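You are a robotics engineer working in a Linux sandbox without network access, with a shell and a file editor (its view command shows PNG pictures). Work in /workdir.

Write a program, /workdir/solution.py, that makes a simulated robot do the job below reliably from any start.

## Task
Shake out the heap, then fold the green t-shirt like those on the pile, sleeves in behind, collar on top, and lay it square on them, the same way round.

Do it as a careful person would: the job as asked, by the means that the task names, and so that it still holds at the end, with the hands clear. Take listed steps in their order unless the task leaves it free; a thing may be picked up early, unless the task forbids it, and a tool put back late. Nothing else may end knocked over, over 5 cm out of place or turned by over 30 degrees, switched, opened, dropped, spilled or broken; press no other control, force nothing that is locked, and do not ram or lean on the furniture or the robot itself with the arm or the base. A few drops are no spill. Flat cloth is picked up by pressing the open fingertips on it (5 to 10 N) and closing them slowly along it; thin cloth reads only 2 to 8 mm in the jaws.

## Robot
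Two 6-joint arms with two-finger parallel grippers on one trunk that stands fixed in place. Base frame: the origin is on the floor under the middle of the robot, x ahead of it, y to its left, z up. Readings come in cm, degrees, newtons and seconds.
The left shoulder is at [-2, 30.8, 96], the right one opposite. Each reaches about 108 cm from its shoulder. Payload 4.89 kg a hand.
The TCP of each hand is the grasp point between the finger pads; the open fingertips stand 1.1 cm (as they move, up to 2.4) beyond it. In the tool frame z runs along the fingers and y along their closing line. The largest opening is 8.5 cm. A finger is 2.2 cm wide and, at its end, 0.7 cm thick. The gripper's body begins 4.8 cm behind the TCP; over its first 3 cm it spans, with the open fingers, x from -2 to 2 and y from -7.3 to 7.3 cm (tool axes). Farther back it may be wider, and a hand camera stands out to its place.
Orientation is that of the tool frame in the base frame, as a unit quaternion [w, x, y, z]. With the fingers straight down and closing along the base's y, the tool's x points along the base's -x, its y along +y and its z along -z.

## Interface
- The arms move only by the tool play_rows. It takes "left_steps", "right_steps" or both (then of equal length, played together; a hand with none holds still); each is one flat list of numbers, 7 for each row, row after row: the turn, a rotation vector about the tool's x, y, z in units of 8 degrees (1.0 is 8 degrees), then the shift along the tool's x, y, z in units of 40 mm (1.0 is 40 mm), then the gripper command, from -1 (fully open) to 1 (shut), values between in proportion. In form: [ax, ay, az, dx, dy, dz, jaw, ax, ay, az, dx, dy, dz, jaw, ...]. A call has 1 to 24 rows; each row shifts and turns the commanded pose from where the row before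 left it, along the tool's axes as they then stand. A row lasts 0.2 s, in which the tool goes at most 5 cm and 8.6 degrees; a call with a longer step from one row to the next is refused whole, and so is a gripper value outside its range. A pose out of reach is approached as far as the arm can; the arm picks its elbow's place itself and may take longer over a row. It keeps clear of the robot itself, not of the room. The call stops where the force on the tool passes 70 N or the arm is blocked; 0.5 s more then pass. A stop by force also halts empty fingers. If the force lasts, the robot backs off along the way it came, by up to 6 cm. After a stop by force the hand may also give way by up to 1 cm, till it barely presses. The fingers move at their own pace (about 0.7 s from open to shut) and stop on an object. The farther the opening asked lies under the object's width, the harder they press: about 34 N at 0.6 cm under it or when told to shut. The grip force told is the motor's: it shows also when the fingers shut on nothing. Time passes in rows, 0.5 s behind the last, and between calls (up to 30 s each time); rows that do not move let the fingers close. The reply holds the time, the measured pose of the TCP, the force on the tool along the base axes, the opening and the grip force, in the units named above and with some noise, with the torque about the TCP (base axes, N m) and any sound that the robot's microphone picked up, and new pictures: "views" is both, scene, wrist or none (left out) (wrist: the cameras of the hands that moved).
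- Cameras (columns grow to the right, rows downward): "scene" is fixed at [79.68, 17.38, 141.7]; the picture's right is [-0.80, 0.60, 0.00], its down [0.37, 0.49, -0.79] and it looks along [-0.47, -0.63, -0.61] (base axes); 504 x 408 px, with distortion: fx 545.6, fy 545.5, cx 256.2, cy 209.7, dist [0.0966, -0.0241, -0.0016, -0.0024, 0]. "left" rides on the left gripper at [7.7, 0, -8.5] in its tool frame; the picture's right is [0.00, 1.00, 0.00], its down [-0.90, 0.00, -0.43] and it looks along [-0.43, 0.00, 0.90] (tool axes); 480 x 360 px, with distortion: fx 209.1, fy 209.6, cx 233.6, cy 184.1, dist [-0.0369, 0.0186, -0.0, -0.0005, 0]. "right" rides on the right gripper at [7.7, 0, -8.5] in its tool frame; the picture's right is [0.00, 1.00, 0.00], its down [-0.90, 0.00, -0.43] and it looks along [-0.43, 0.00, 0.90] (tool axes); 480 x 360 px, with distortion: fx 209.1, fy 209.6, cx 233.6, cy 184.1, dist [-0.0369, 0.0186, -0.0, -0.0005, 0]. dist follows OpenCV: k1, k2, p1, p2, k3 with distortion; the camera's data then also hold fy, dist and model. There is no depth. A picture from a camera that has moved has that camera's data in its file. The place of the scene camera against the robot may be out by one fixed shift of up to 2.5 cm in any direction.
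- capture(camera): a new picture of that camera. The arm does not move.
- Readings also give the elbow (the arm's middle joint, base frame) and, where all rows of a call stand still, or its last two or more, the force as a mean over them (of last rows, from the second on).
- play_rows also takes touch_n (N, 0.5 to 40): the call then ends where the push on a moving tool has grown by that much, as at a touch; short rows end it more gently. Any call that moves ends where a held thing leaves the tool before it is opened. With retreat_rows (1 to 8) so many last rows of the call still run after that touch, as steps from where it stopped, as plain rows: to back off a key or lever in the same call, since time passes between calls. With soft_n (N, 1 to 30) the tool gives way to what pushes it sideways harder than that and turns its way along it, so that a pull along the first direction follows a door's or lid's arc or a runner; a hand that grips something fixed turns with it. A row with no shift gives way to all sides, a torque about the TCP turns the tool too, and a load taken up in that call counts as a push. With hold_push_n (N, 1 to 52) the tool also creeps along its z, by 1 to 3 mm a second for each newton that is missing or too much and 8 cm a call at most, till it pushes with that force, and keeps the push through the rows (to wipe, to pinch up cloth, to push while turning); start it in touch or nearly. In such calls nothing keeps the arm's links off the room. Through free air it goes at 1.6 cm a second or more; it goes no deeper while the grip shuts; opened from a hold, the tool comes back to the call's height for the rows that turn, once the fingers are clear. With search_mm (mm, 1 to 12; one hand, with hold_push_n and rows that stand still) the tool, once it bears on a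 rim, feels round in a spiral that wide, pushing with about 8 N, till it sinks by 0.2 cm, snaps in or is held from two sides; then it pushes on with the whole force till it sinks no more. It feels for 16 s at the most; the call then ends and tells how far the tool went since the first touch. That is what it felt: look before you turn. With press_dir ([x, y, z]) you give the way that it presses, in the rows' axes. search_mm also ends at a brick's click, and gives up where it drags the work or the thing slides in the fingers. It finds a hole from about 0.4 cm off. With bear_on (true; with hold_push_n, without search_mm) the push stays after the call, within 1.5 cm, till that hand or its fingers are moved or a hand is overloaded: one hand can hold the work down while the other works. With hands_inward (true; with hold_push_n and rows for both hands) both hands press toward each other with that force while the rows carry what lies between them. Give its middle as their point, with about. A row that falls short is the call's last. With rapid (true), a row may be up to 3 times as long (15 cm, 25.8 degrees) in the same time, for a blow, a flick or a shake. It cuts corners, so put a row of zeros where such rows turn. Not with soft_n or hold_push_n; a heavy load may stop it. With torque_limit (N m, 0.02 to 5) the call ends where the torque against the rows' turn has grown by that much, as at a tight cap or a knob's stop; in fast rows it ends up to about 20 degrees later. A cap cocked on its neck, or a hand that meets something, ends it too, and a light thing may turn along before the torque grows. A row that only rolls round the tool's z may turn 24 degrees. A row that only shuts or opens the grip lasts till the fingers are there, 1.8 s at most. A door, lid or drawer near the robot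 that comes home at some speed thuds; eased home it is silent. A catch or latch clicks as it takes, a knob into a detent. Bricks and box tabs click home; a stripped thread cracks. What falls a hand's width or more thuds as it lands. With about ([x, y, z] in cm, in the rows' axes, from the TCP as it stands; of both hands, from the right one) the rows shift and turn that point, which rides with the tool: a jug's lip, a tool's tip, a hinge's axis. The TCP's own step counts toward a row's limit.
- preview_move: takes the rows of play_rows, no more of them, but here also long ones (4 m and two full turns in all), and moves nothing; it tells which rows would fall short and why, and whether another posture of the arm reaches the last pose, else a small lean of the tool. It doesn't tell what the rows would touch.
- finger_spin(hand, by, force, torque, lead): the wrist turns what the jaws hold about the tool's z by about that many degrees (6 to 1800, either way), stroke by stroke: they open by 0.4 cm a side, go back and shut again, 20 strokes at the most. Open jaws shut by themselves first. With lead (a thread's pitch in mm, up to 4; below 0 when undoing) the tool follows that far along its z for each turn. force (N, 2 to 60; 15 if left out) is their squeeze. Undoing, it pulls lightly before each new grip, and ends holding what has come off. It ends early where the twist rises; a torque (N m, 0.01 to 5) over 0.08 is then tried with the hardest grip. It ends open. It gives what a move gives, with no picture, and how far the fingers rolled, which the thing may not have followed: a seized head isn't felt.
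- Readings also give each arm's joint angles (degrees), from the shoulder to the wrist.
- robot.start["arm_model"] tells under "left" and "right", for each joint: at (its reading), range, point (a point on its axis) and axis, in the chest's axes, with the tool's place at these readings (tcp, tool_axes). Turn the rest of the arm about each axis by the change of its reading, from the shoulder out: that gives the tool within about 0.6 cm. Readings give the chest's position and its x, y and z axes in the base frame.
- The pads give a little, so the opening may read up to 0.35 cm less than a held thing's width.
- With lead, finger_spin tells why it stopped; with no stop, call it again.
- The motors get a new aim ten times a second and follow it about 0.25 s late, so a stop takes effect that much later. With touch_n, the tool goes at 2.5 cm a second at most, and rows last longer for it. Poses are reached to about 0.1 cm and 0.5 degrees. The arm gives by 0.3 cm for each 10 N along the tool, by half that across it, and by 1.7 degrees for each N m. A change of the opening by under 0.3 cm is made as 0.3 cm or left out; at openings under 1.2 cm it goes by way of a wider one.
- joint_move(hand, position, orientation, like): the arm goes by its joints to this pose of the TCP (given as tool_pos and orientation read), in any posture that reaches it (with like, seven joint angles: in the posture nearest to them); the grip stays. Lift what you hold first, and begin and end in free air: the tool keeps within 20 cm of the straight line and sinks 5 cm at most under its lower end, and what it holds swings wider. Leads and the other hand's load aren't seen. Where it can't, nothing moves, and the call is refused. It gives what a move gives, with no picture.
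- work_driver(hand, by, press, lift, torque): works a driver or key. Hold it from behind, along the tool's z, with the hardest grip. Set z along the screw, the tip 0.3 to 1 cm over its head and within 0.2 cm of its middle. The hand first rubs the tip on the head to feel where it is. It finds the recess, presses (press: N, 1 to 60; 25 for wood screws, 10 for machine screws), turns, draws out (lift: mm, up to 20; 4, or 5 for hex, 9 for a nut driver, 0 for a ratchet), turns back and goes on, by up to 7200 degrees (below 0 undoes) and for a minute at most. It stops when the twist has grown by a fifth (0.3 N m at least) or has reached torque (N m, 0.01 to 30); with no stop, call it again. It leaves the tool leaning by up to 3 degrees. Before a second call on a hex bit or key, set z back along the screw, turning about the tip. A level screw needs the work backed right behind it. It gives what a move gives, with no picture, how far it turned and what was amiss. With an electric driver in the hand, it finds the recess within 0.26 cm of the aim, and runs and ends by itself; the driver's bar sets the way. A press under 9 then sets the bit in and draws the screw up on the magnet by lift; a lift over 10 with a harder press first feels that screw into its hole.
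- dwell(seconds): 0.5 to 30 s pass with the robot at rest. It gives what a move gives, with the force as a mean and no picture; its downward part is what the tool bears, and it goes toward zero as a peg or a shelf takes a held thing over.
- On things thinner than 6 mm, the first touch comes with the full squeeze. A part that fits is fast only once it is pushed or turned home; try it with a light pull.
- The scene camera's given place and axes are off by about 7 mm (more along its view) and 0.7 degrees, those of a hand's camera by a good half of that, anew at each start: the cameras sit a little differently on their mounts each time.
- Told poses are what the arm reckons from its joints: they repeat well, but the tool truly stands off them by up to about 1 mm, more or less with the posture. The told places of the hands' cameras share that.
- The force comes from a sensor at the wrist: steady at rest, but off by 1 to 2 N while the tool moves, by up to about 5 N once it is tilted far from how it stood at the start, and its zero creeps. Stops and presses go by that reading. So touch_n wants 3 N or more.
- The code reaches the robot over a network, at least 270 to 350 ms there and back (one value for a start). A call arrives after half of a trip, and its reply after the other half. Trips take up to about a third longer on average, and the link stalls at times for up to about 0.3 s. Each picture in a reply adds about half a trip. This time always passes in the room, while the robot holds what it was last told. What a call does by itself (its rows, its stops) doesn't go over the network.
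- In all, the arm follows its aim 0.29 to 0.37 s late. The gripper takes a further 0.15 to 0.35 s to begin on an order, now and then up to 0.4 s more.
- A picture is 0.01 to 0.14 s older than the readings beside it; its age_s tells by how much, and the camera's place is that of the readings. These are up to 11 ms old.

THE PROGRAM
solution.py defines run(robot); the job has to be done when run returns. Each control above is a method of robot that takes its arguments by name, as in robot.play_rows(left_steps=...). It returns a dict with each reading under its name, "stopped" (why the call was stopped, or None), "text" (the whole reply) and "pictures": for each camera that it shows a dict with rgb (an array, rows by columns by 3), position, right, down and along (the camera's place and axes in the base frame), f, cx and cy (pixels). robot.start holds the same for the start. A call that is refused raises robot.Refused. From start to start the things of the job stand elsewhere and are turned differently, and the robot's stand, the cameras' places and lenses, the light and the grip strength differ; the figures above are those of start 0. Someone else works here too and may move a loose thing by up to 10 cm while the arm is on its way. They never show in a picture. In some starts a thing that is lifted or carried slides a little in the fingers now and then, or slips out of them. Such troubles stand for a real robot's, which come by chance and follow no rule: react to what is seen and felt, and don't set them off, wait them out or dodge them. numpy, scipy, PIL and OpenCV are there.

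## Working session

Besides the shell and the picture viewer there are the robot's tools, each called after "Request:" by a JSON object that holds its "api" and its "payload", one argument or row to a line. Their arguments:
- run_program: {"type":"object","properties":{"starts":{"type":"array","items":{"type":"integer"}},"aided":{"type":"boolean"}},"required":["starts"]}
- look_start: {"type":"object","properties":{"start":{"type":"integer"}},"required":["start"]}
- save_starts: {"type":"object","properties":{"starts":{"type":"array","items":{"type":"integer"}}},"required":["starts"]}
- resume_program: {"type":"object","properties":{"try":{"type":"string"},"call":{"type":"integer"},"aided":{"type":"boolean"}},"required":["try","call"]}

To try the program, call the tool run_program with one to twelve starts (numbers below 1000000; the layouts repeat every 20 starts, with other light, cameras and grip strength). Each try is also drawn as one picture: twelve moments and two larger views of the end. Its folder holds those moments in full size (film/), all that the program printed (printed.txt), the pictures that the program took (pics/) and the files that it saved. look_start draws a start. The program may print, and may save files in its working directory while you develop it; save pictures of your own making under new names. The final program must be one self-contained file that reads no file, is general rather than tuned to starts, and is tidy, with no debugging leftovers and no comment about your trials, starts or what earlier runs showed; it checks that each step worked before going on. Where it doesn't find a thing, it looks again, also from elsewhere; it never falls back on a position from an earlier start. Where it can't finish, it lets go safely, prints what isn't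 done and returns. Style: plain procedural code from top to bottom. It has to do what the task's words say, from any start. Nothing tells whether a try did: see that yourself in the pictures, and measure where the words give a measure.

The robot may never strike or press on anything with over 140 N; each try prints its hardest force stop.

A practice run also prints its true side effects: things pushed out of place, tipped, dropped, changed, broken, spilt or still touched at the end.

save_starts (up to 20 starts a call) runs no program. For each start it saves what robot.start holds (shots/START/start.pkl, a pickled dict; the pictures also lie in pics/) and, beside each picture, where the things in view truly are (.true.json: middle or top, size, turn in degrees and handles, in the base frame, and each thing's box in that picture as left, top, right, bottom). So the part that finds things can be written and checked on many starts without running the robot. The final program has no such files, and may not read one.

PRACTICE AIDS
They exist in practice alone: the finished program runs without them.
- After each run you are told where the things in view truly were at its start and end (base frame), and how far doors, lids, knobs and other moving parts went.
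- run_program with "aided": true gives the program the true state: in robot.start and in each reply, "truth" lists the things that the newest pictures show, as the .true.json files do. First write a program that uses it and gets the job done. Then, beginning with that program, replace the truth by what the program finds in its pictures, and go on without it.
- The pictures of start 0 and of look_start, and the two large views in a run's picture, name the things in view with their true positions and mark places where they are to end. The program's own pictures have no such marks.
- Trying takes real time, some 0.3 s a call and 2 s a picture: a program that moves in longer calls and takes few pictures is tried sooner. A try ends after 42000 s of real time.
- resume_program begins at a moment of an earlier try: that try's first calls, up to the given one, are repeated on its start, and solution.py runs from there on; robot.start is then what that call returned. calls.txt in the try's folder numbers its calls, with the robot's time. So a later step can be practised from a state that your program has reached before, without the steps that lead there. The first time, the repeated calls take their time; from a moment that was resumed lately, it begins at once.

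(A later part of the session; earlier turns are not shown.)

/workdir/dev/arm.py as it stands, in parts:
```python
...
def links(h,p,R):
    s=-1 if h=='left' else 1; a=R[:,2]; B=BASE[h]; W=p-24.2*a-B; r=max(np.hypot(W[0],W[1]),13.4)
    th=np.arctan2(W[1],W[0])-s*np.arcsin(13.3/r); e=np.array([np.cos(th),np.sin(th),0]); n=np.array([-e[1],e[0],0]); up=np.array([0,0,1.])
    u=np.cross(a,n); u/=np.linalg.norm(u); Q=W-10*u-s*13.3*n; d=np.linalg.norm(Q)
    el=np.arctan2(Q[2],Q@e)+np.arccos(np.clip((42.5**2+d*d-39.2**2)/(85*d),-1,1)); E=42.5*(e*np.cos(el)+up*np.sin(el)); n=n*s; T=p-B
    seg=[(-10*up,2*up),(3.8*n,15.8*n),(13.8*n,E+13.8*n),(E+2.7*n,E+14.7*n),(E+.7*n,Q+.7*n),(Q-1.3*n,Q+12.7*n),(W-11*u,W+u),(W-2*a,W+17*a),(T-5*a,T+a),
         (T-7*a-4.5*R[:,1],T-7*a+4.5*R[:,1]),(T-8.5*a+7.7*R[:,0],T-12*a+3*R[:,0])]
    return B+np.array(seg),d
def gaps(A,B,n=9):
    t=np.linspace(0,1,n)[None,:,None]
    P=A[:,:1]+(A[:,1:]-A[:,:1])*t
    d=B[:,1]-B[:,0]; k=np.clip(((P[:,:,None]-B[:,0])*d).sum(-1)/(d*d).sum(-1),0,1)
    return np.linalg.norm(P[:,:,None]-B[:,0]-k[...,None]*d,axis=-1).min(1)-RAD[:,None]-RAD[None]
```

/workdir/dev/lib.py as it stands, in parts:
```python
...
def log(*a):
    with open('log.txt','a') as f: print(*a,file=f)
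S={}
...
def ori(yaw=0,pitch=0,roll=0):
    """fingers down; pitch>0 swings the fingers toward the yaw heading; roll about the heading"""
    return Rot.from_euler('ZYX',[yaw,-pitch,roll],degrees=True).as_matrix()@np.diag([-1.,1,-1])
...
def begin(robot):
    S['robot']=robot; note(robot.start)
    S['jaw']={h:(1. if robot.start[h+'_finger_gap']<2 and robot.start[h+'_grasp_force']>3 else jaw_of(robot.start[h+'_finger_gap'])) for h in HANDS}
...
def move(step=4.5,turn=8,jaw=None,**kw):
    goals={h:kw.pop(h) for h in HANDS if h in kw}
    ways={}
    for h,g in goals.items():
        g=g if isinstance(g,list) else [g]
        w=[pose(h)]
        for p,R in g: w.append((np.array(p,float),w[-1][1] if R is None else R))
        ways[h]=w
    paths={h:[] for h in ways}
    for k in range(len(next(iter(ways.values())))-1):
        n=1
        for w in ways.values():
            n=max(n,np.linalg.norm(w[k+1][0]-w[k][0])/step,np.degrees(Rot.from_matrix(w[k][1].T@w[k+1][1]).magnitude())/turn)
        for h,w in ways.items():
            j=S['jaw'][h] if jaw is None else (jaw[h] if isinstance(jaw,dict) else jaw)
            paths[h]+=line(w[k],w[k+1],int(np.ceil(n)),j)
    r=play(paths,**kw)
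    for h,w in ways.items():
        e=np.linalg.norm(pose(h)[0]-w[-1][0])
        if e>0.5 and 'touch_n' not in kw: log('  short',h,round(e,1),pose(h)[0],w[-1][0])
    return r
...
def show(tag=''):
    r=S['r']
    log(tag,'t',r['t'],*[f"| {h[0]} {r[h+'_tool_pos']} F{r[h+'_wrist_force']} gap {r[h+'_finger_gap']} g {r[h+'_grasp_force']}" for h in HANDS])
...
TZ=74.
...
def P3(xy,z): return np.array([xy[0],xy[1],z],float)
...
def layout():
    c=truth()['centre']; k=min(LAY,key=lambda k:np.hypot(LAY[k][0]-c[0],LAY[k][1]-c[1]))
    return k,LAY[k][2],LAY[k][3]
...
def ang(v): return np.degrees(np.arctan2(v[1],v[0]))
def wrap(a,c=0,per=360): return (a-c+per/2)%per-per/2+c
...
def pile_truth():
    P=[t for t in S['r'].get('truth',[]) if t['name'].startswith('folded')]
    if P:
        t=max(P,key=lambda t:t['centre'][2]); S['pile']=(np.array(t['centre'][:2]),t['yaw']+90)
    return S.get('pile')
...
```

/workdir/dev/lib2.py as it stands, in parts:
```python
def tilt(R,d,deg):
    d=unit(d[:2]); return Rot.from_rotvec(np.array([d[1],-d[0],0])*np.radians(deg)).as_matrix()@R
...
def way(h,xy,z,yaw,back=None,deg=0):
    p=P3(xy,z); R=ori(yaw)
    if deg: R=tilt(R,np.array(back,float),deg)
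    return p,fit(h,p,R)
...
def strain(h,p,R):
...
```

```bash
cd /workdir && python3 - <<'EOF'
import re,glob
for d in sorted(glob.glob('runs/00[5678]_*')):
    try: L=open(d+'/log.txt').read().split('\n')
    except: continue
    out=[]
    for l in L:
        if l.startswith(('pinched','air grasp')):
            for m in re.finditer(r'\| ([lr]) \[[^,]*, [^,]*, ([\d.]+)\] F\[[^,]*, [^,]*, ([-\d.]+)\] gap ([\d.]+) g ([\d.]+)',l):
                if (float(m[3])>3.5 and float(m[2])<80) or (l.startswith('air') and m[1]=='r'): out.append(f"{'A' if l[0]=='a' else m[1]}{m[4]}/{float(m[5]):.0f}")
    print(d[5:],' '.join(out))
EOF
```

```text
006_start11 l0.44/30 A0.27/12
006_start12 l0.61/3 A0.0/20
006_start14 l0.44/45 A0.28/16
006_start15 l0.44/32 A0.4/32
006_start16 l0.44/22 A0.32/5
006_start18 l0.56/8 A0.63/5
006_start19 l0.43/21 A0.28/9
006_start6 l0.52/11 A0.32/9
006_start7 l0.44/20 A0.24/21
006_start9 l0.43/36 A0.2/36
007_start11 l0.44/30 A0.27/30 l0.24/30 l0.36/30 r0.0/23 l0.41/29
007_start12 l0.61/4 A0.29/5 l0.43/4 l0.0/20 r0.36/24 l0.0/20 r0.43/24
007_start14 l0.4/42 A0.24/45 l0.36/4 l0.32/45 r0.48/6 l0.0/36 r0.64/20 l0.56/32
007_start15 l0.52/7 A0.28/14 l0.24/32
007_start16 l0.44/22 A0.23/22 l0.32/6
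007_start18 l0.59/11 A0.28/15 l0.21/35 l0.17/36 r0.35/9 r0.94/35 l0.73/16
007_start19 l0.48/21 A0.28/21 l0.32/21 l0.0/16 r0.32/20 l0.6/7
007_start3 l0.4/20 A0.33/20 l0.4/7 l0.0/16 l0.76/13 r0.4/20
007_start6 l0.41/45 A0.23/45 l0.17/45
007_start7 l0.59/3 A0.0/16 l0.0/16 l0.0/17
007_start9 l0.52/36 A0.28/36 l0.24/36
008_start0 l0.36/35 A0.27/21 l0.39/12 r0.48/7
008_start1 l0.5/8 A0.36/6 l0.32/29 r0.32/7 l0.36/33 r0.29/33
008_start11 l0.65/4
008_start12 l0.61/5 A0.32/5 l0.32/23 r0.29/6
008_start14 l0.4/44 A0.28/45 l0.28/11 r0.2/10 l0.28/10 r0.48/9
008_start15 l0.6/7 A0.24/32 l0.44/11 r0.4/19 l0.72/21 r0.64/26
008_start16 l0.44/22 A0.27/22 l0.36/22 r0.4/22 l0.76/18 r0.71/17
008_start18 l0.45/36 A0.24/36 l0.35/35 r0.49/6 l0.59/28 r0.77/12
008_start19 l0.43/21 A0.24/21 l0.41/21 r0.36/21 l0.84/9 r0.84/18
008_start3 l0.43/20 A0.33/20 l0.36/20 r0.33/3 l0.4/20 r0.49/5
008_start6 l0.55/7 A0.23/45 l0.35/44 r0.29/45 l0.49/13 r0.67/23
008_start9 l0.64/5 A0.2/36 l0.32/13 r0.28/7 l0.52/6 r0.32/5
```

```bash
cd /workdir && python3 - <<'EOF'
import re,glob
for k in (1,9,12,15,3):
    L=open(f'runs/008_start{k}/log.txt').read().split('\n'); print(k)
    for h in 'lr':
        out=[]
        for l in L:
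            m=re.search(r'\| '+h+r' \[[^]]*\] F\[[^]]*\] gap ([\d.]+) g ([\d.]+)',l)
            if m: out.append(f"{l[:3]}:{m[1]}/{float(m[2]):.0f}" if float(m[1])<2 else '-')
        print('  ',h,' '.join(out))
EOF
```

```text
1
   l pin:0.5/8 hig:0.47/7 air:0.47/7 spr:0.47/7 lai:0.47/7 pin:0.32/29 sid:0.32/30 fla:0.32/28 pin:0.32/28 fol:0.32/29 z l:0.32/29 - pin:0.36/33 pac:0.36/33 ove:0.36/33 pla:0.36/33
   r - - air:0.36/6 spr:0.32/5 lai:0.32/5 pin:0.32/5 sid:0.32/5 fla:0.32/5 pin:0.32/7 fol:0.29/5 z l:0.29/6 - pin:0.29/33 pac:0.25/33 ove:0.25/33 pla:0.25/33
9
   l pin:0.64/5 hig:0.41/35 air:0.41/36 spr:0.41/36 lai:0.41/36 pin:0.32/13 sid:0.32/12 fla:0.32/12 pin:0.32/12 fol:0.32/11 z l:0.32/11 - pin:0.52/6 pac:0.52/6 ove:0.48/5 pla:0.48/4
   r - - air:0.2/36 spr:0.2/36 lai:0.2/36 pin:0.2/36 sid:0.2/36 fla:0.2/36 pin:0.28/7 fol:0.28/6 z l:0.28/7 - pin:0.32/5 pac:0.28/4 ove:0.32/4 pla:0.28/4
12
   l pin:0.61/5 hig:0.58/4 air:0.58/3 spr:0.58/4 lai:0.58/4 pin:0.32/23 sid:0.32/22 fla:0.29/22 pin:0.29/22 fol:0.29/22 z l:0.29/22 - pin:0.0/20 pin:0.0/20
   r - - air:0.32/5 spr:0.32/5 lai:0.32/4 pin:0.32/5 sid:0.32/4 fla:0.32/5 pin:0.29/6 fol:0.25/6 z l:0.25/6 - pin:0.0/19 pin:0.0/20
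15
   l pin:0.6/7 hig:0.56/5 air:0.56/5 spr:0.56/5 lai:0.56/4 pin:0.44/11 sid:0.4/10 fla:0.4/10 pin:0.4/10 fol:0.4/9 z l:0.4/9 - pin:0.72/21 pac:0.72/21 ove:0.68/20 pla:0.68/19
   r - - air:0.24/32 spr:0.24/32 lai:0.24/32 pin:0.24/32 sid:0.24/32 fla:0.24/32 pin:0.4/19 fol:0.4/32 z l:0.4/32 - pin:0.64/26 pac:0.64/26 ove:0.6/25 pla:0.6/25
3
   l pin:0.43/20 hig:0.4/20 air:0.4/19 spr:0.43/20 lai:0.4/20 pin:0.36/20 sid:0.36/19 fla:0.33/20 pin:0.33/20 fol:0.33/20 z l:0.33/20 - pin:0.4/20 pac:0.4/20 ove:0.36/20 pla:0.36/20 tab:0.0/15 pus:0.0/16
   r - - air:0.33/20 spr:0.33/20 lai:0.33/20 pin:0.33/20 sid:0.33/20 fla:0.26/20 pin:0.33/3 fol:0.26/2 z l:0.26/2 - pin:0.49/5 pac:0.23/20 ove:0.23/20 pla:0.23/20 - -
```

```bash
cd /workdir && python3 - <<'EOF'
s=open('dev/arm.py').read().split('\n',2)[2]
open('dev/lib3.py','w').write('\n'+s+'''
def clearance(a,b): return gaps(links('left',*a)[0],links('right',*b)[0]).min()
def vec(deg): return np.array([np.cos(np.radians(deg)),np.sin(np.radians(deg))])
def lean_of(R): return np.degrees(np.arccos(-R[2,2]))
def lay_check(pc,pa,sep=24.6,PZ=78.8):
    e=vec(pa); n=vec(pa+90); out=[]
    for t,z in ((21,40),(0,21),(-17,4)):
        P={h:way(h,pc+e*t+n*s*sep/2,PZ+z,pa+90) for h,s in (('left',1),('right',-1))}
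        out.append((sum(strain(h,p,R[None])[0] for h,(p,R) in P.items()),clearance(P['left'],P['right']),lean_of(P['left'][1]),lean_of(P['right'][1])))
    return np.array(out)
''')
EOF
cat dev/lib.py dev/lib2.py dev/lib3.py > /tmp/l.py; cat >> /tmp/l.py <<'EOF'
PILE={0:(50.5,28.8,12,-50,26),1:(63.9,58.4,15,-20,37.5),2:(62.9,55.9,-13,-20.5,37.5),3:(49.7,80,13,1,23.5),4:(56.2,52.7,-4,-25,33),5:(49.9,24.9,-7,-50.5,23),6:(58.7,66.9,-10,-15,28),7:(51.3,64.1,-1,-15.5,23),8:(55.5,65.9,-6,-9.5,33),9:(47.1,56,11,-25.5,18),10:(54.4,64.9,-18,-10,30),11:(45.7,70.2,-8,-5,18.5),12:(59.1,38.8,17,-35,27.5),13:(67.8,44.6,14,-35.5,42),14:(46.9,49.2,-1,-25,18),15:(57.9,67.2,20,-15.5,28.5),16:(65.3,61.5,-19,-15.5,38.5),18:(50.4,46.6,10,-29.5,23),19:(44.2,64.1,5,-14.5,18.5)}
for k,(x,y,pa,yr,xn) in PILE.items():
    ymin=yr+2+29+2+15.5*np.cos(np.radians(pa))+19*abs(np.sin(np.radians(pa)))
    s=f'{k:2d} ymin {ymin:.0f} home {y:.0f}:'
    for yy in (min(y,50),min(y,44),min(y,38),min(y,32)):
        if yy<ymin-3: break
        c=lay_check(np.array([x,yy]),pa); s+=f' | y{yy:.0f} st{c[:,0].sum():.1f} cl{c[:,1].min():.0f} L{c[:,2].max():.0f} R{c[0,3]:.0f}/{c[2,3]:.0f}'
    print(s)
EOF
python3 /tmp/l.py
```

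```text
 0 ymin 2 home 29: | y29 st0.0 cl9 L23 R34/0 | y29 st0.0 cl9 L23 R34/0 | y29 st0.0 cl9 L23 R34/0 | y29 st0.0 cl9 L23 R34/0
 1 ymin 33 home 58: | y50 st13.6 cl10 L8 R76/0 | y44 st9.4 cl10 L6 R76/0 | y38 st5.4 cl10 L3 R76/0 | y32 st1.5 cl10 L0 R79/0
 2 ymin 32 home 56: | y50 st1.7 cl10 L12 R79/6 | y44 st0.0 cl9 L11 R59/0 | y38 st0.0 cl10 L9 R47/0 | y32 st0.0 cl10 L9 R36/0
 3 ymin 53 home 80:
 4 ymin 25 home 53: | y50 st0.9 cl7 L0 R76/0 | y44 st0.0 cl9 L0 R55/0 | y38 st0.0 cl10 L3 R42/0 | y32 st0.0 cl10 L6 R34/0
 5 ymin 0 home 25: | y25 st0.0 cl9 L17 R13/0 | y25 st0.0 cl9 L17 R13/0 | y25 st0.0 cl9 L17 R13/0 | y25 st0.0 cl9 L17 R13/0
 6 ymin 37 home 67: | y50 st0.1 cl8 L4 R76/0 | y44 st0.0 cl9 L3 R53/0 | y38 st0.0 cl10 L3 R41/0
 7 ymin 33 home 64: | y50 st0.0 cl4 L3 R66/0 | y44 st0.0 cl5 L8 R49/0 | y38 st0.0 cl7 L13 R38/0 | y32 st0.0 cl10 L15 R28/0
 8 ymin 41 home 66: | y50 st0.0 cl6 L0 R72/0 | y44 st0.0 cl8 L0 R51/0 | y38 st0.0 cl10 L3 R40/0
 9 ymin 26 home 56: | y50 st1.3 cl3 L17 R77/0 | y44 st0.0 cl4 L25 R55/0 | y38 st0.0 cl8 L30 R42/0 | y32 st0.0 cl10 L31 R32/0
10 ymin 44 home 65: | y50 st0.0 cl3 L0 R47/3 | y44 st0.0 cl4 L0 R36/0
11 ymin 46 home 70: | y50 st0.0 cl-3 L7 R43/0 | y44 st0.0 cl-3 L15 R32/0
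12 ymin 18 home 39: | y39 st3.2 cl10 L6 R76/0 | y39 st3.2 cl10 L6 R76/0 | y38 st2.6 cl10 L6 R76/0 | y32 st0.0 cl10 L6 R64/0
13 ymin 17 home 45: | y45 st12.3 cl10 L12 R76/0 | y44 st11.9 cl10 L12 R76/0 | y38 st7.9 cl10 L9 R76/0 | y32 st4.1 cl10 L9 R77/0
14 ymin 24 home 49: | y49 st0.0 cl-0 L11 R52/0 | y44 st0.0 cl0 L17 R40/0 | y38 st0.0 cl3 L23 R31/0 | y32 st0.0 cl7 L26 R23/0
15 ymin 39 home 67: | y50 st11.5 cl10 L4 R77/0 | y44 st7.1 cl11 L8 R76/0 | y38 st2.8 cl10 L9 R76/0
16 ymin 38 home 62: | y50 st0.9 cl11 L17 R76/12 | y44 st0.0 cl8 L15 R57/0 | y38 st0.0 cl9 L15 R45/0
18 ymin 22 home 47: | y47 st0.3 cl6 L15 R77/0 | y44 st0.0 cl7 L17 R62/0 | y38 st0.0 cl10 L21 R47/0 | y32 st0.0 cl10 L24 R36/0
19 ymin 36 home 64: | y50 st0.0 cl-3 L19 R58/0 | y44 st0.0 cl-0 L27 R43/0 | y38 st0.0 cl3 L32 R32/0
```

```bash
cd /workdir && sed -i "s/if e>0.5 and 'touch_n' not in kw: log('  short',h,round(e,1),pose(h)\[0\],w\[-1\]\[0\])/if e>0.8 and 'touch_n' not in kw: log('  short',h,round(e,1),pose(h)[0],w[-1][0],[l for l in r['text'].split('\\\\n') if 'short' in l or 'stopp' in l or 'note' in l])/" dev/lib.py && cat >> dev/lib3.py <<'EOF'
def rot(deg): a=np.radians(deg); return np.array([[np.cos(a),-np.sin(a)],[np.sin(a),np.cos(a)]])
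def push_plan(c0,a0,c1,a1,slant=25):
    turn=a1-a0; d=rot(-(a0+turn/2))@(c1-c0)
    side=min((90,-90,180),key=lambda s:abs(wrap(ang(d)-s))-(20 if s!=180 else 0)); m=vec(side); half=15.5 if side!=180 else 19
    off=np.clip(wrap(ang(d)-side),-slant,slant); u=vec(side+off); L=max(d@u if abs(off)<slant else d@m/(u@m),1)
    turn=np.clip(turn,-2*L,2*L); t=vec(side+90)
    shift=np.clip(-half*np.tan(np.radians(off))-240*np.radians(turn)/L/(u@m),-(34.5-half-6),34.5-half-6)
    tip=-m*(half+.7)+t*shift; path=[]; c=np.array(c0,float); N=int(L//3)+1
    path.append((c+rot(a0)@(tip-m*3),a0+side)); path.append((c+rot(a0)@tip,a0+side))
    for i in range(N):
        c=c+rot(a0+turn*(i+.5)/N)@u*L/N; a=a0+turn*(i+1)/N; path.append((c+rot(a)@tip,a+side))
    return path
def push(c0,a0,c1,a1,slant=25,lean=10,z=TZ+1.7):
    path=push_plan(c0,a0,c1,a1,slant); y0=wrap(path[0][1],60,180)-path[0][1]
    def P(xy,a,z): return P3(xy,z),tilt(ori(a+y0),vec(a),lean)
    move(left=[way('left',path[0][0],100,path[0][1]+y0),P(*path[0],z+9),P(*path[0],z)],jaw=-1)
    move(left=[P(*q,z) for q in path[1:]],step=1.6); show('pushed')
    xy,a=path[-1]; move(left=[P(xy-vec(a)*3,a,z+1),P(xy-vec(a)*4,a,z+12),way('left',xy-vec(a)*3,102,a+y0)])
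def see_pile(c):
    move(left=way('left',c,112,0,(-1,0),15),jaw=-1,views='wrist'); return pile_truth()
EOF
cat > dev/e7.py <<'EOF'
PILE={0:(50.5,28.8,12),1:(63.9,58.4,15),3:(49.7,80,13),6:(58.7,66.9,-10),9:(47.1,56,11),11:(45.7,70.2,-8),12:(59.1,38.8,17),14:(46.9,49.2,-1),15:(57.9,67.2,20),16:(65.3,61.5,-19),18:(50.4,46.6,10),19:(44.2,64.1,5)}
def run(robot):
    begin(robot); k,yr,xn=layout()
    move(right=way('right',(50,-40),115,0))
    home,ha=see_pile(np.array(PILE[k][:2])); c,a=home,ha
    slant={0:25,1:25,3:25,6:35,9:35,11:25,12:25,14:35,15:35,16:25,18:45,19:45}[k]
    for tgt,ta in ((np.array([(home[0]+55)/2,max(yr+1.5,-31)+88]),ha/2),(np.array([55 if xn<35 else 59,yr+53]),-8),(home,ha)):
        for i in range(2):
            if np.linalg.norm(tgt-c)<2 and abs(ta-a)<5: break
            push(c,a,tgt,ta,slant,lean=3 if tgt[1]<c[1] else 10); c1,a1=see_pile(tgt)
            log('RES slant',slant,'from',c,a,'want',np.round(tgt-c,1),ta-a,'err',np.round(c1-tgt,1),a1-ta,[(t['centre'][:2],t['yaw']) for t in S['r']['truth'] if 'board' in t['name']],c1,a1-90); c,a=c1,a1
EOF
cat dev/lib.py dev/lib2.py dev/lib3.py dev/e7.py > solution.py; python3 -c "import solution"
```

```text
(no output)
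```

Request:
{"api": "run_program", "payload": {
  "starts": [1,3,9,11,12,15,16,19],
  "aided": true
}}

```text
start 1: the program ran to its end; ended at 55 s after 15 calls; force stops 0; side effects: none; picture: runs/010_start1/film.png
truly, at the start (base frame, cm): green t-shirt middle [77.7, -8.1, 78.1], its own corners (two of the hem, then the upper outer ends) [[90.8, -6.9, 74.3], [76.3, -10.7, 74.2], [86.3, 3.3, 74.2], [86.8, -14.0, 74.1]], the middle of its top edge [64.5, -6.9, 74.8], 13% lying open; folded green t-shirt middle [63.9, 58.4, 77.8], turned -75.0 degrees
truly, at the end (base frame, cm): green t-shirt middle [77.7, -8.1, 78.1], its own corners (two of the hem, then the upper outer ends) [[90.8, -6.9, 74.3], [76.3, -10.7, 74.2], [86.3, 3.3, 74.2], [86.8, -14.0, 74.1]], the middle of its top edge [64.5, -6.9, 74.8], 13% lying open; folded green t-shirt middle [63.5, 58.3, 77.8], turned -75.0 degrees; folded green t-shirt middle [63.8, 58.8, 75.9], turned -76.0 degrees; shirt board middle [64.0, 58.7, 74.4], turned -75.0 degrees

start 3: the program ran to its end; ended at 55 s after 15 calls; force stops 0; side effects: none; picture: runs/010_start3/film.png
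truly, at the start (base frame, cm): green t-shirt middle [56.8, 19.2, 78.1], its own corners (two of the hem, then the upper outer ends) [[68.8, 13.9, 74.3], [54.3, 17.6, 74.2], [69.8, 25.0, 74.1], [61.9, 9.7, 74.1]], the middle of its top edge [45.8, 26.8, 74.8], 13% lying open; folded green t-shirt middle [49.7, 80.0, 77.8], turned -77.0 degrees
truly, at the end (base frame, cm): green t-shirt middle [56.7, 19.3, 78.0], its own corners (two of the hem, then the upper outer ends) [[68.8, 13.9, 74.3], [54.3, 17.6, 74.2], [69.8, 25.0, 74.2], [61.9, 9.7, 74.1]], the middle of its top edge [45.8, 26.8, 74.7], 13% lying open; folded green t-shirt middle [49.7, 80.1, 77.8], turned -77.0 degrees; folded green t-shirt middle [50.0, 80.6, 75.9], turned -78.0 degrees; shirt board middle [50.2, 80.4, 74.4], turned -77.0 degrees

start 9: the program ran to its end; ended at 53 s after 15 calls; force stops 0; side effects: none; picture: runs/010_start9/film.png
truly, at the start (base frame, cm): green t-shirt middle [51.3, -4.8, 78.1], its own corners (two of the hem, then the upper outer ends) [[63.8, -8.9, 74.3], [49.0, -6.7, 74.2], [63.7, 2.3, 74.1], [57.4, -13.8, 74.1]], the middle of its top edge [39.6, 1.5, 74.8], 13% lying open
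truly, at the end (base frame, cm): green t-shirt middle [51.3, -4.8, 78.0], its own corners (two of the hem, then the upper outer ends) [[63.8, -8.9, 74.3], [49.0, -6.7, 74.2], [63.7, 2.3, 74.2], [57.4, -13.8, 74.1]], the middle of its top edge [39.6, 1.5, 74.8], 13% lying open; folded green t-shirt middle [46.9, 56.1, 77.8], turned -78.0 degrees; folded green t-shirt middle [47.2, 56.6, 75.9], turned -80.0 degrees; shirt board middle [47.4, 56.4, 74.4], turned -79.0 degrees

start 11: the program ran to its end; ended at 66 s after 19 calls; force stops 0; side effects: none; picture: runs/010_start11/film.png
truly, at the start (base frame, cm): green t-shirt middle [60.8, 13.3, 78.1], its own corners (two of the hem, then the upper outer ends) [[73.5, 16.9, 74.3], [59.9, 10.5, 74.2], [67.2, 26.1, 74.2], [70.8, 9.2, 74.1]], the middle of its top edge [47.5, 12.2, 74.8], 13% lying open
truly, at the end (base frame, cm): green t-shirt middle [60.7, 13.5, 77.9], its own corners (two of the hem, then the upper outer ends) [[73.5, 16.9, 74.3], [59.9, 10.5, 74.2], [67.0, 28.1, 74.1], [70.8, 9.2, 74.1]], the middle of its top edge [47.5, 12.2, 74.7], 13% lying open; folded green t-shirt middle [44.7, 70.3, 77.8], turned -97.0 degrees; folded green t-shirt middle [45.1, 70.7, 75.9], turned -99.0 degrees; shirt board middle [45.2, 70.5, 74.4], turned -98.0 degrees

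start 12: the program ran to its end; ended at 54 s after 15 calls; force stops 0; side effects: none; picture: runs/010_start12/film.png
truly, at the start (base frame, cm): green t-shirt middle [62.9, -19.6, 78.1], its own corners (two of the hem, then the upper outer ends) [[76.1, -20.2, 74.3], [61.3, -22.0, 74.2], [73.0, -9.4, 74.1], [71.2, -26.6, 74.1]], the middle of its top edge [50.0, -16.6, 74.8], 13% lying open
truly, at the end (base frame, cm): green t-shirt middle [62.9, -19.6, 78.1], its own corners (two of the hem, then the upper outer ends) [[76.1, -20.2, 74.3], [61.3, -22.0, 74.2], [73.0, -9.4, 74.1], [71.2, -26.6, 74.1]], the middle of its top edge [50.0, -16.6, 74.8], 13% lying open; folded green t-shirt middle [58.8, 38.7, 77.8], turned -72.0 degrees; folded green t-shirt middle [59.0, 39.2, 75.9], turned -74.0 degrees; shirt board middle [59.2, 39.1, 74.4], turned -73.0 degrees

start 15: the program ran to its end; ended at 53 s after 15 calls; force stops 0; side effects: none; picture: runs/010_start15/film.png
truly, at the start (base frame, cm): green t-shirt middle [63.3, 7.2, 78.1], its own corners (two of the hem, then the upper outer ends) [[76.2, 4.9, 74.3], [61.3, 5.0, 74.2], [74.5, 16.0, 74.2], [70.6, -0.8, 74.1]], the middle of its top edge [50.8, 11.8, 74.8], 13% lying open
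truly, at the end (base frame, cm): green t-shirt middle [63.2, 7.3, 77.9], its own corners (two of the hem, then the upper outer ends) [[76.2, 5.0, 74.3], [61.3, 5.0, 74.2], [74.5, 16.0, 74.2], [70.6, -0.8, 74.1]], the middle of its top edge [50.8, 11.8, 74.7], 13% lying open; folded green t-shirt middle [57.6, 67.0, 77.8], turned -70.0 degrees; folded green t-shirt middle [57.8, 67.4, 75.9], turned -71.0 degrees; shirt board middle [58.0, 67.3, 74.4], turned -70.0 degrees

start 16: the program ran to its end; ended at 62 s after 19 calls; force stops 0; side effects: none; picture: runs/010_start16/film.png
truly, at the start (base frame, cm): green t-shirt middle [71.1, -1.0, 78.1], its own corners (two of the hem, then the upper outer ends) [[84.0, 1.4, 74.3], [70.0, -3.7, 74.2], [78.6, 11.2, 74.1], [80.7, -5.9, 74.1]], the middle of its top edge [57.8, -1.0, 74.8], 13% lying open
truly, at the end (base frame, cm): green t-shirt middle [71.1, -1.0, 78.1], its own corners (two of the hem, then the upper outer ends) [[84.0, 1.4, 74.3], [70.0, -3.7, 74.2], [78.6, 11.2, 74.1], [80.7, -5.9, 74.1]], the middle of its top edge [57.8, -1.0, 74.8], 13% lying open; folded green t-shirt middle [65.3, 61.7, 77.8], turned -109.0 degrees; folded green t-shirt middle [65.7, 61.9, 75.9], turned -110.0 degrees; shirt board middle [65.8, 61.7, 74.4], turned -109.0 degrees

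start 19: the program ran to its end; ended at 55 s after 15 calls; force stops 0; side effects: none; picture: runs/010_start19/film.png
truly, at the start (base frame, cm): green t-shirt middle [58.2, -0.6, 78.1], its own corners (two of the hem, then the upper outer ends) [[71.1, 2.3, 74.3], [57.2, -3.4, 74.2], [65.3, 11.8, 74.2], [68.0, -5.2, 74.1]], the middle of its top edge [45.0, -1.1, 74.8], 13% lying open
truly, at the end (base frame, cm): green t-shirt middle [58.2, -0.6, 78.1], its own corners (two of the hem, then the upper outer ends) [[71.1, 2.3, 74.3], [57.2, -3.4, 74.2], [65.3, 11.8, 74.2], [68.0, -5.2, 74.1]], the middle of its top edge [45.0, -1.1, 74.8], 13% lying open; folded green t-shirt middle [46.1, 63.9, 77.8], turned -88.0 degrees; folded green t-shirt middle [46.4, 64.3, 75.9], turned -90.0 degrees; shirt board middle [46.8, 63.8, 74.4], turned -90.0 degrees
```

```bash
cd /workdir && for k in 1 3 9 11 12 15 16 19; do echo == $k; grep -v ^pushed runs/010_start$k/log.txt | cut -c1-200; done
```

```text
== 1
RES slant 25 from [63.9 58.4] 15.0 want [-4.4 11.1] -7.5 err [-0.1  0.2] 0.5 [([59.9, 70.0], -83.0)] [59.4 69.7] -82.0
RES slant 25 from [59.4 69.7] 8.0 want [ -0.4 -36.7] -16.0 err [ 0.2 -0.3] 1.0 [([59.7, 32.9], -98.0)] [59.2 32.7] -97.0
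RES slant 25 from [59.2 32.7] -7.0 want [ 4.7 25.7] 22.0 err [-0.4 -0.1] 0.0 [([64.0, 58.7], -75.0)] [63.5 58.3] -75.0
== 3
RES slant 25 from [49.7 80. ] 13.0 want [ 2.6 10.5] -6.5 err [-0.6  0.1] 0.5 [([52.2, 90.9], -84.0)] [51.7 90.6] -83.0
RES slant 25 from [51.7 90.6] 7.0 want [  3.3 -36.6] -15.0 err [ 0.  -0.5] 1.0 [([55.6, 53.6], -98.0)] [55.  53.5] -97.0
RES slant 25 from [55.  53.5] -7.0 want [-5.3 26.5] 20.0 err [0.  0.1] 0.0 [([50.2, 80.4], -77.0)] [49.7 80.1] -77.0
== 9
RES slant 35 from [47.1 56. ] 11.0 want [3.9 8. ] -5.5 err [-0.9  0.1] 0.5 [([50.6, 64.4], -85.0)] [50.1 64.1] -84.0
RES slant 35 from [50.1 64.1] 6.0 want [  4.9 -36.6] -14.0 err [-0.1 -0.6] 1.0 [([55.5, 27.0], -98.0)] [54.9 26.9] -97.0
RES slant 35 from [54.9 26.9] -7.0 want [-7.8 29.1] 18.0 err [-0.2  0.1] 1.0 [([47.4, 56.4], -79.0)] [46.9 56.1] -78.0
== 11
RES slant 25 from [45.7 70.2] -8.0 want [ 4.6 14.3] 4.0 err [-0.4  0.3] 1.0 [([50.6, 85.0], -94.0)] [50.  84.8] -93.0
RES slant 25 from [50.  84.8] -3.0 want [  5.  -36.8] -5.0 err [ 0.1 -0.6] 1.0 [([55.7, 47.5], -98.0)] [55.1 47.4] -97.0
RES slant 25 from [55.1 47.4] -7.0 want [-9.4 22.8] -1.0 err [2.7 0. ] 0.0 [([49.0, 70.4], -98.0)] [48.4 70.2] -98.0
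RES slant 25 from [48.4 70.2] -8.0 want [-2.7  0. ] 0.0 err [-1.   0.1] 1.0 [([45.2, 70.5], -98.0)] [44.7 70.3] -97.0
== 12
RES slant 25 from [59.1 38.8] 17.0 want [-2.1 18.2] -8.5 err [-0.   0.2] 0.5 [([57.5, 57.5], -82.0)] [57.  57.2] -81.0
RES slant 25 from [57.  57.2] 9.0 want [ -2.  -39.2] -17.0 err [ 0.3 -0.5] 1.0 [([55.9, 17.6], -98.0)] [55.3 17.5] -97.0
RES slant 25 from [55.3 17.5] -7.0 want [ 3.8 21.3] 24.0 err [-0.3 -0.1] 1.0 [([59.2, 39.1], -73.0)] [58.8 38.7] -72.0
== 15
RES slant 35 from [57.9 67.2] 20.0 want [-1.4  6.8] -10.0 err [-0.4  0.2] 1.0 [([56.6, 74.5], -80.0)] [56.1 74.2] -79.0
RES slant 35 from [56.1 74.2] 11.0 want [ -1.1 -36.7] -19.0 err [ 0.3 -0.5] 1.0 [([55.9, 37.1], -98.0)] [55.3 37. ] -97.0
RES slant 35 from [55.3 37. ] -7.0 want [ 2.6 30.2] 27.0 err [-0.3 -0.2] 0.0 [([58.0, 67.3], -70.0)] [57.6 67. ] -70.0
== 16
RES slant 25 from [65.3 61.4] -19.0 want [-5.1 12.6] 9.5 err [ 3.4 -0.4] 0.5 [([64.1, 73.7], -100.0)] [63.5 73.6] -99.0
RES slant 25 from [63.5 73.6] -9.0 want [-3.4  0.4] -0.5 err [-1.  -0.2] 0.5 [([59.7, 73.9], -99.0)] [59.1 73.8] -99.0
RES slant 25 from [59.1 73.8] -9.0 want [ -0.1 -36.3] 1.0 err [ 0.1 -0.6] 1.0 [([59.7, 37.1], -98.0)] [59.1 36.9] -97.0
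RES slant 25 from [59.1 36.9] -7.0 want [ 6.2 24.5] -12.0 err [0.  0.3] 0.0 [([65.8, 61.7], -109.0)] [65.3 61.7] -109.0
== 19
RES slant 45 from [44.2 64.1] 5.0 want [ 5.4 10.9] -2.5 err [-0.7  0.3] 0.5 [([49.4, 75.5], -87.0)] [48.9 75.3] -87.0
RES slant 45 from [48.9 75.3] 3.0 want [  6.1 -36.8] -11.0 err [ 0.1 -0.5] 1.0 [([55.6, 38.2], -98.0)] [55.1 38. ] -97.0
RES slant 45 from [55.1 38. ] -7.0 want [-10.9  26.1] 12.0 err [ 1.9 -0.2] -3.0 [([46.8, 63.8], -90.0)] [46.1 63.9] -88.0
```

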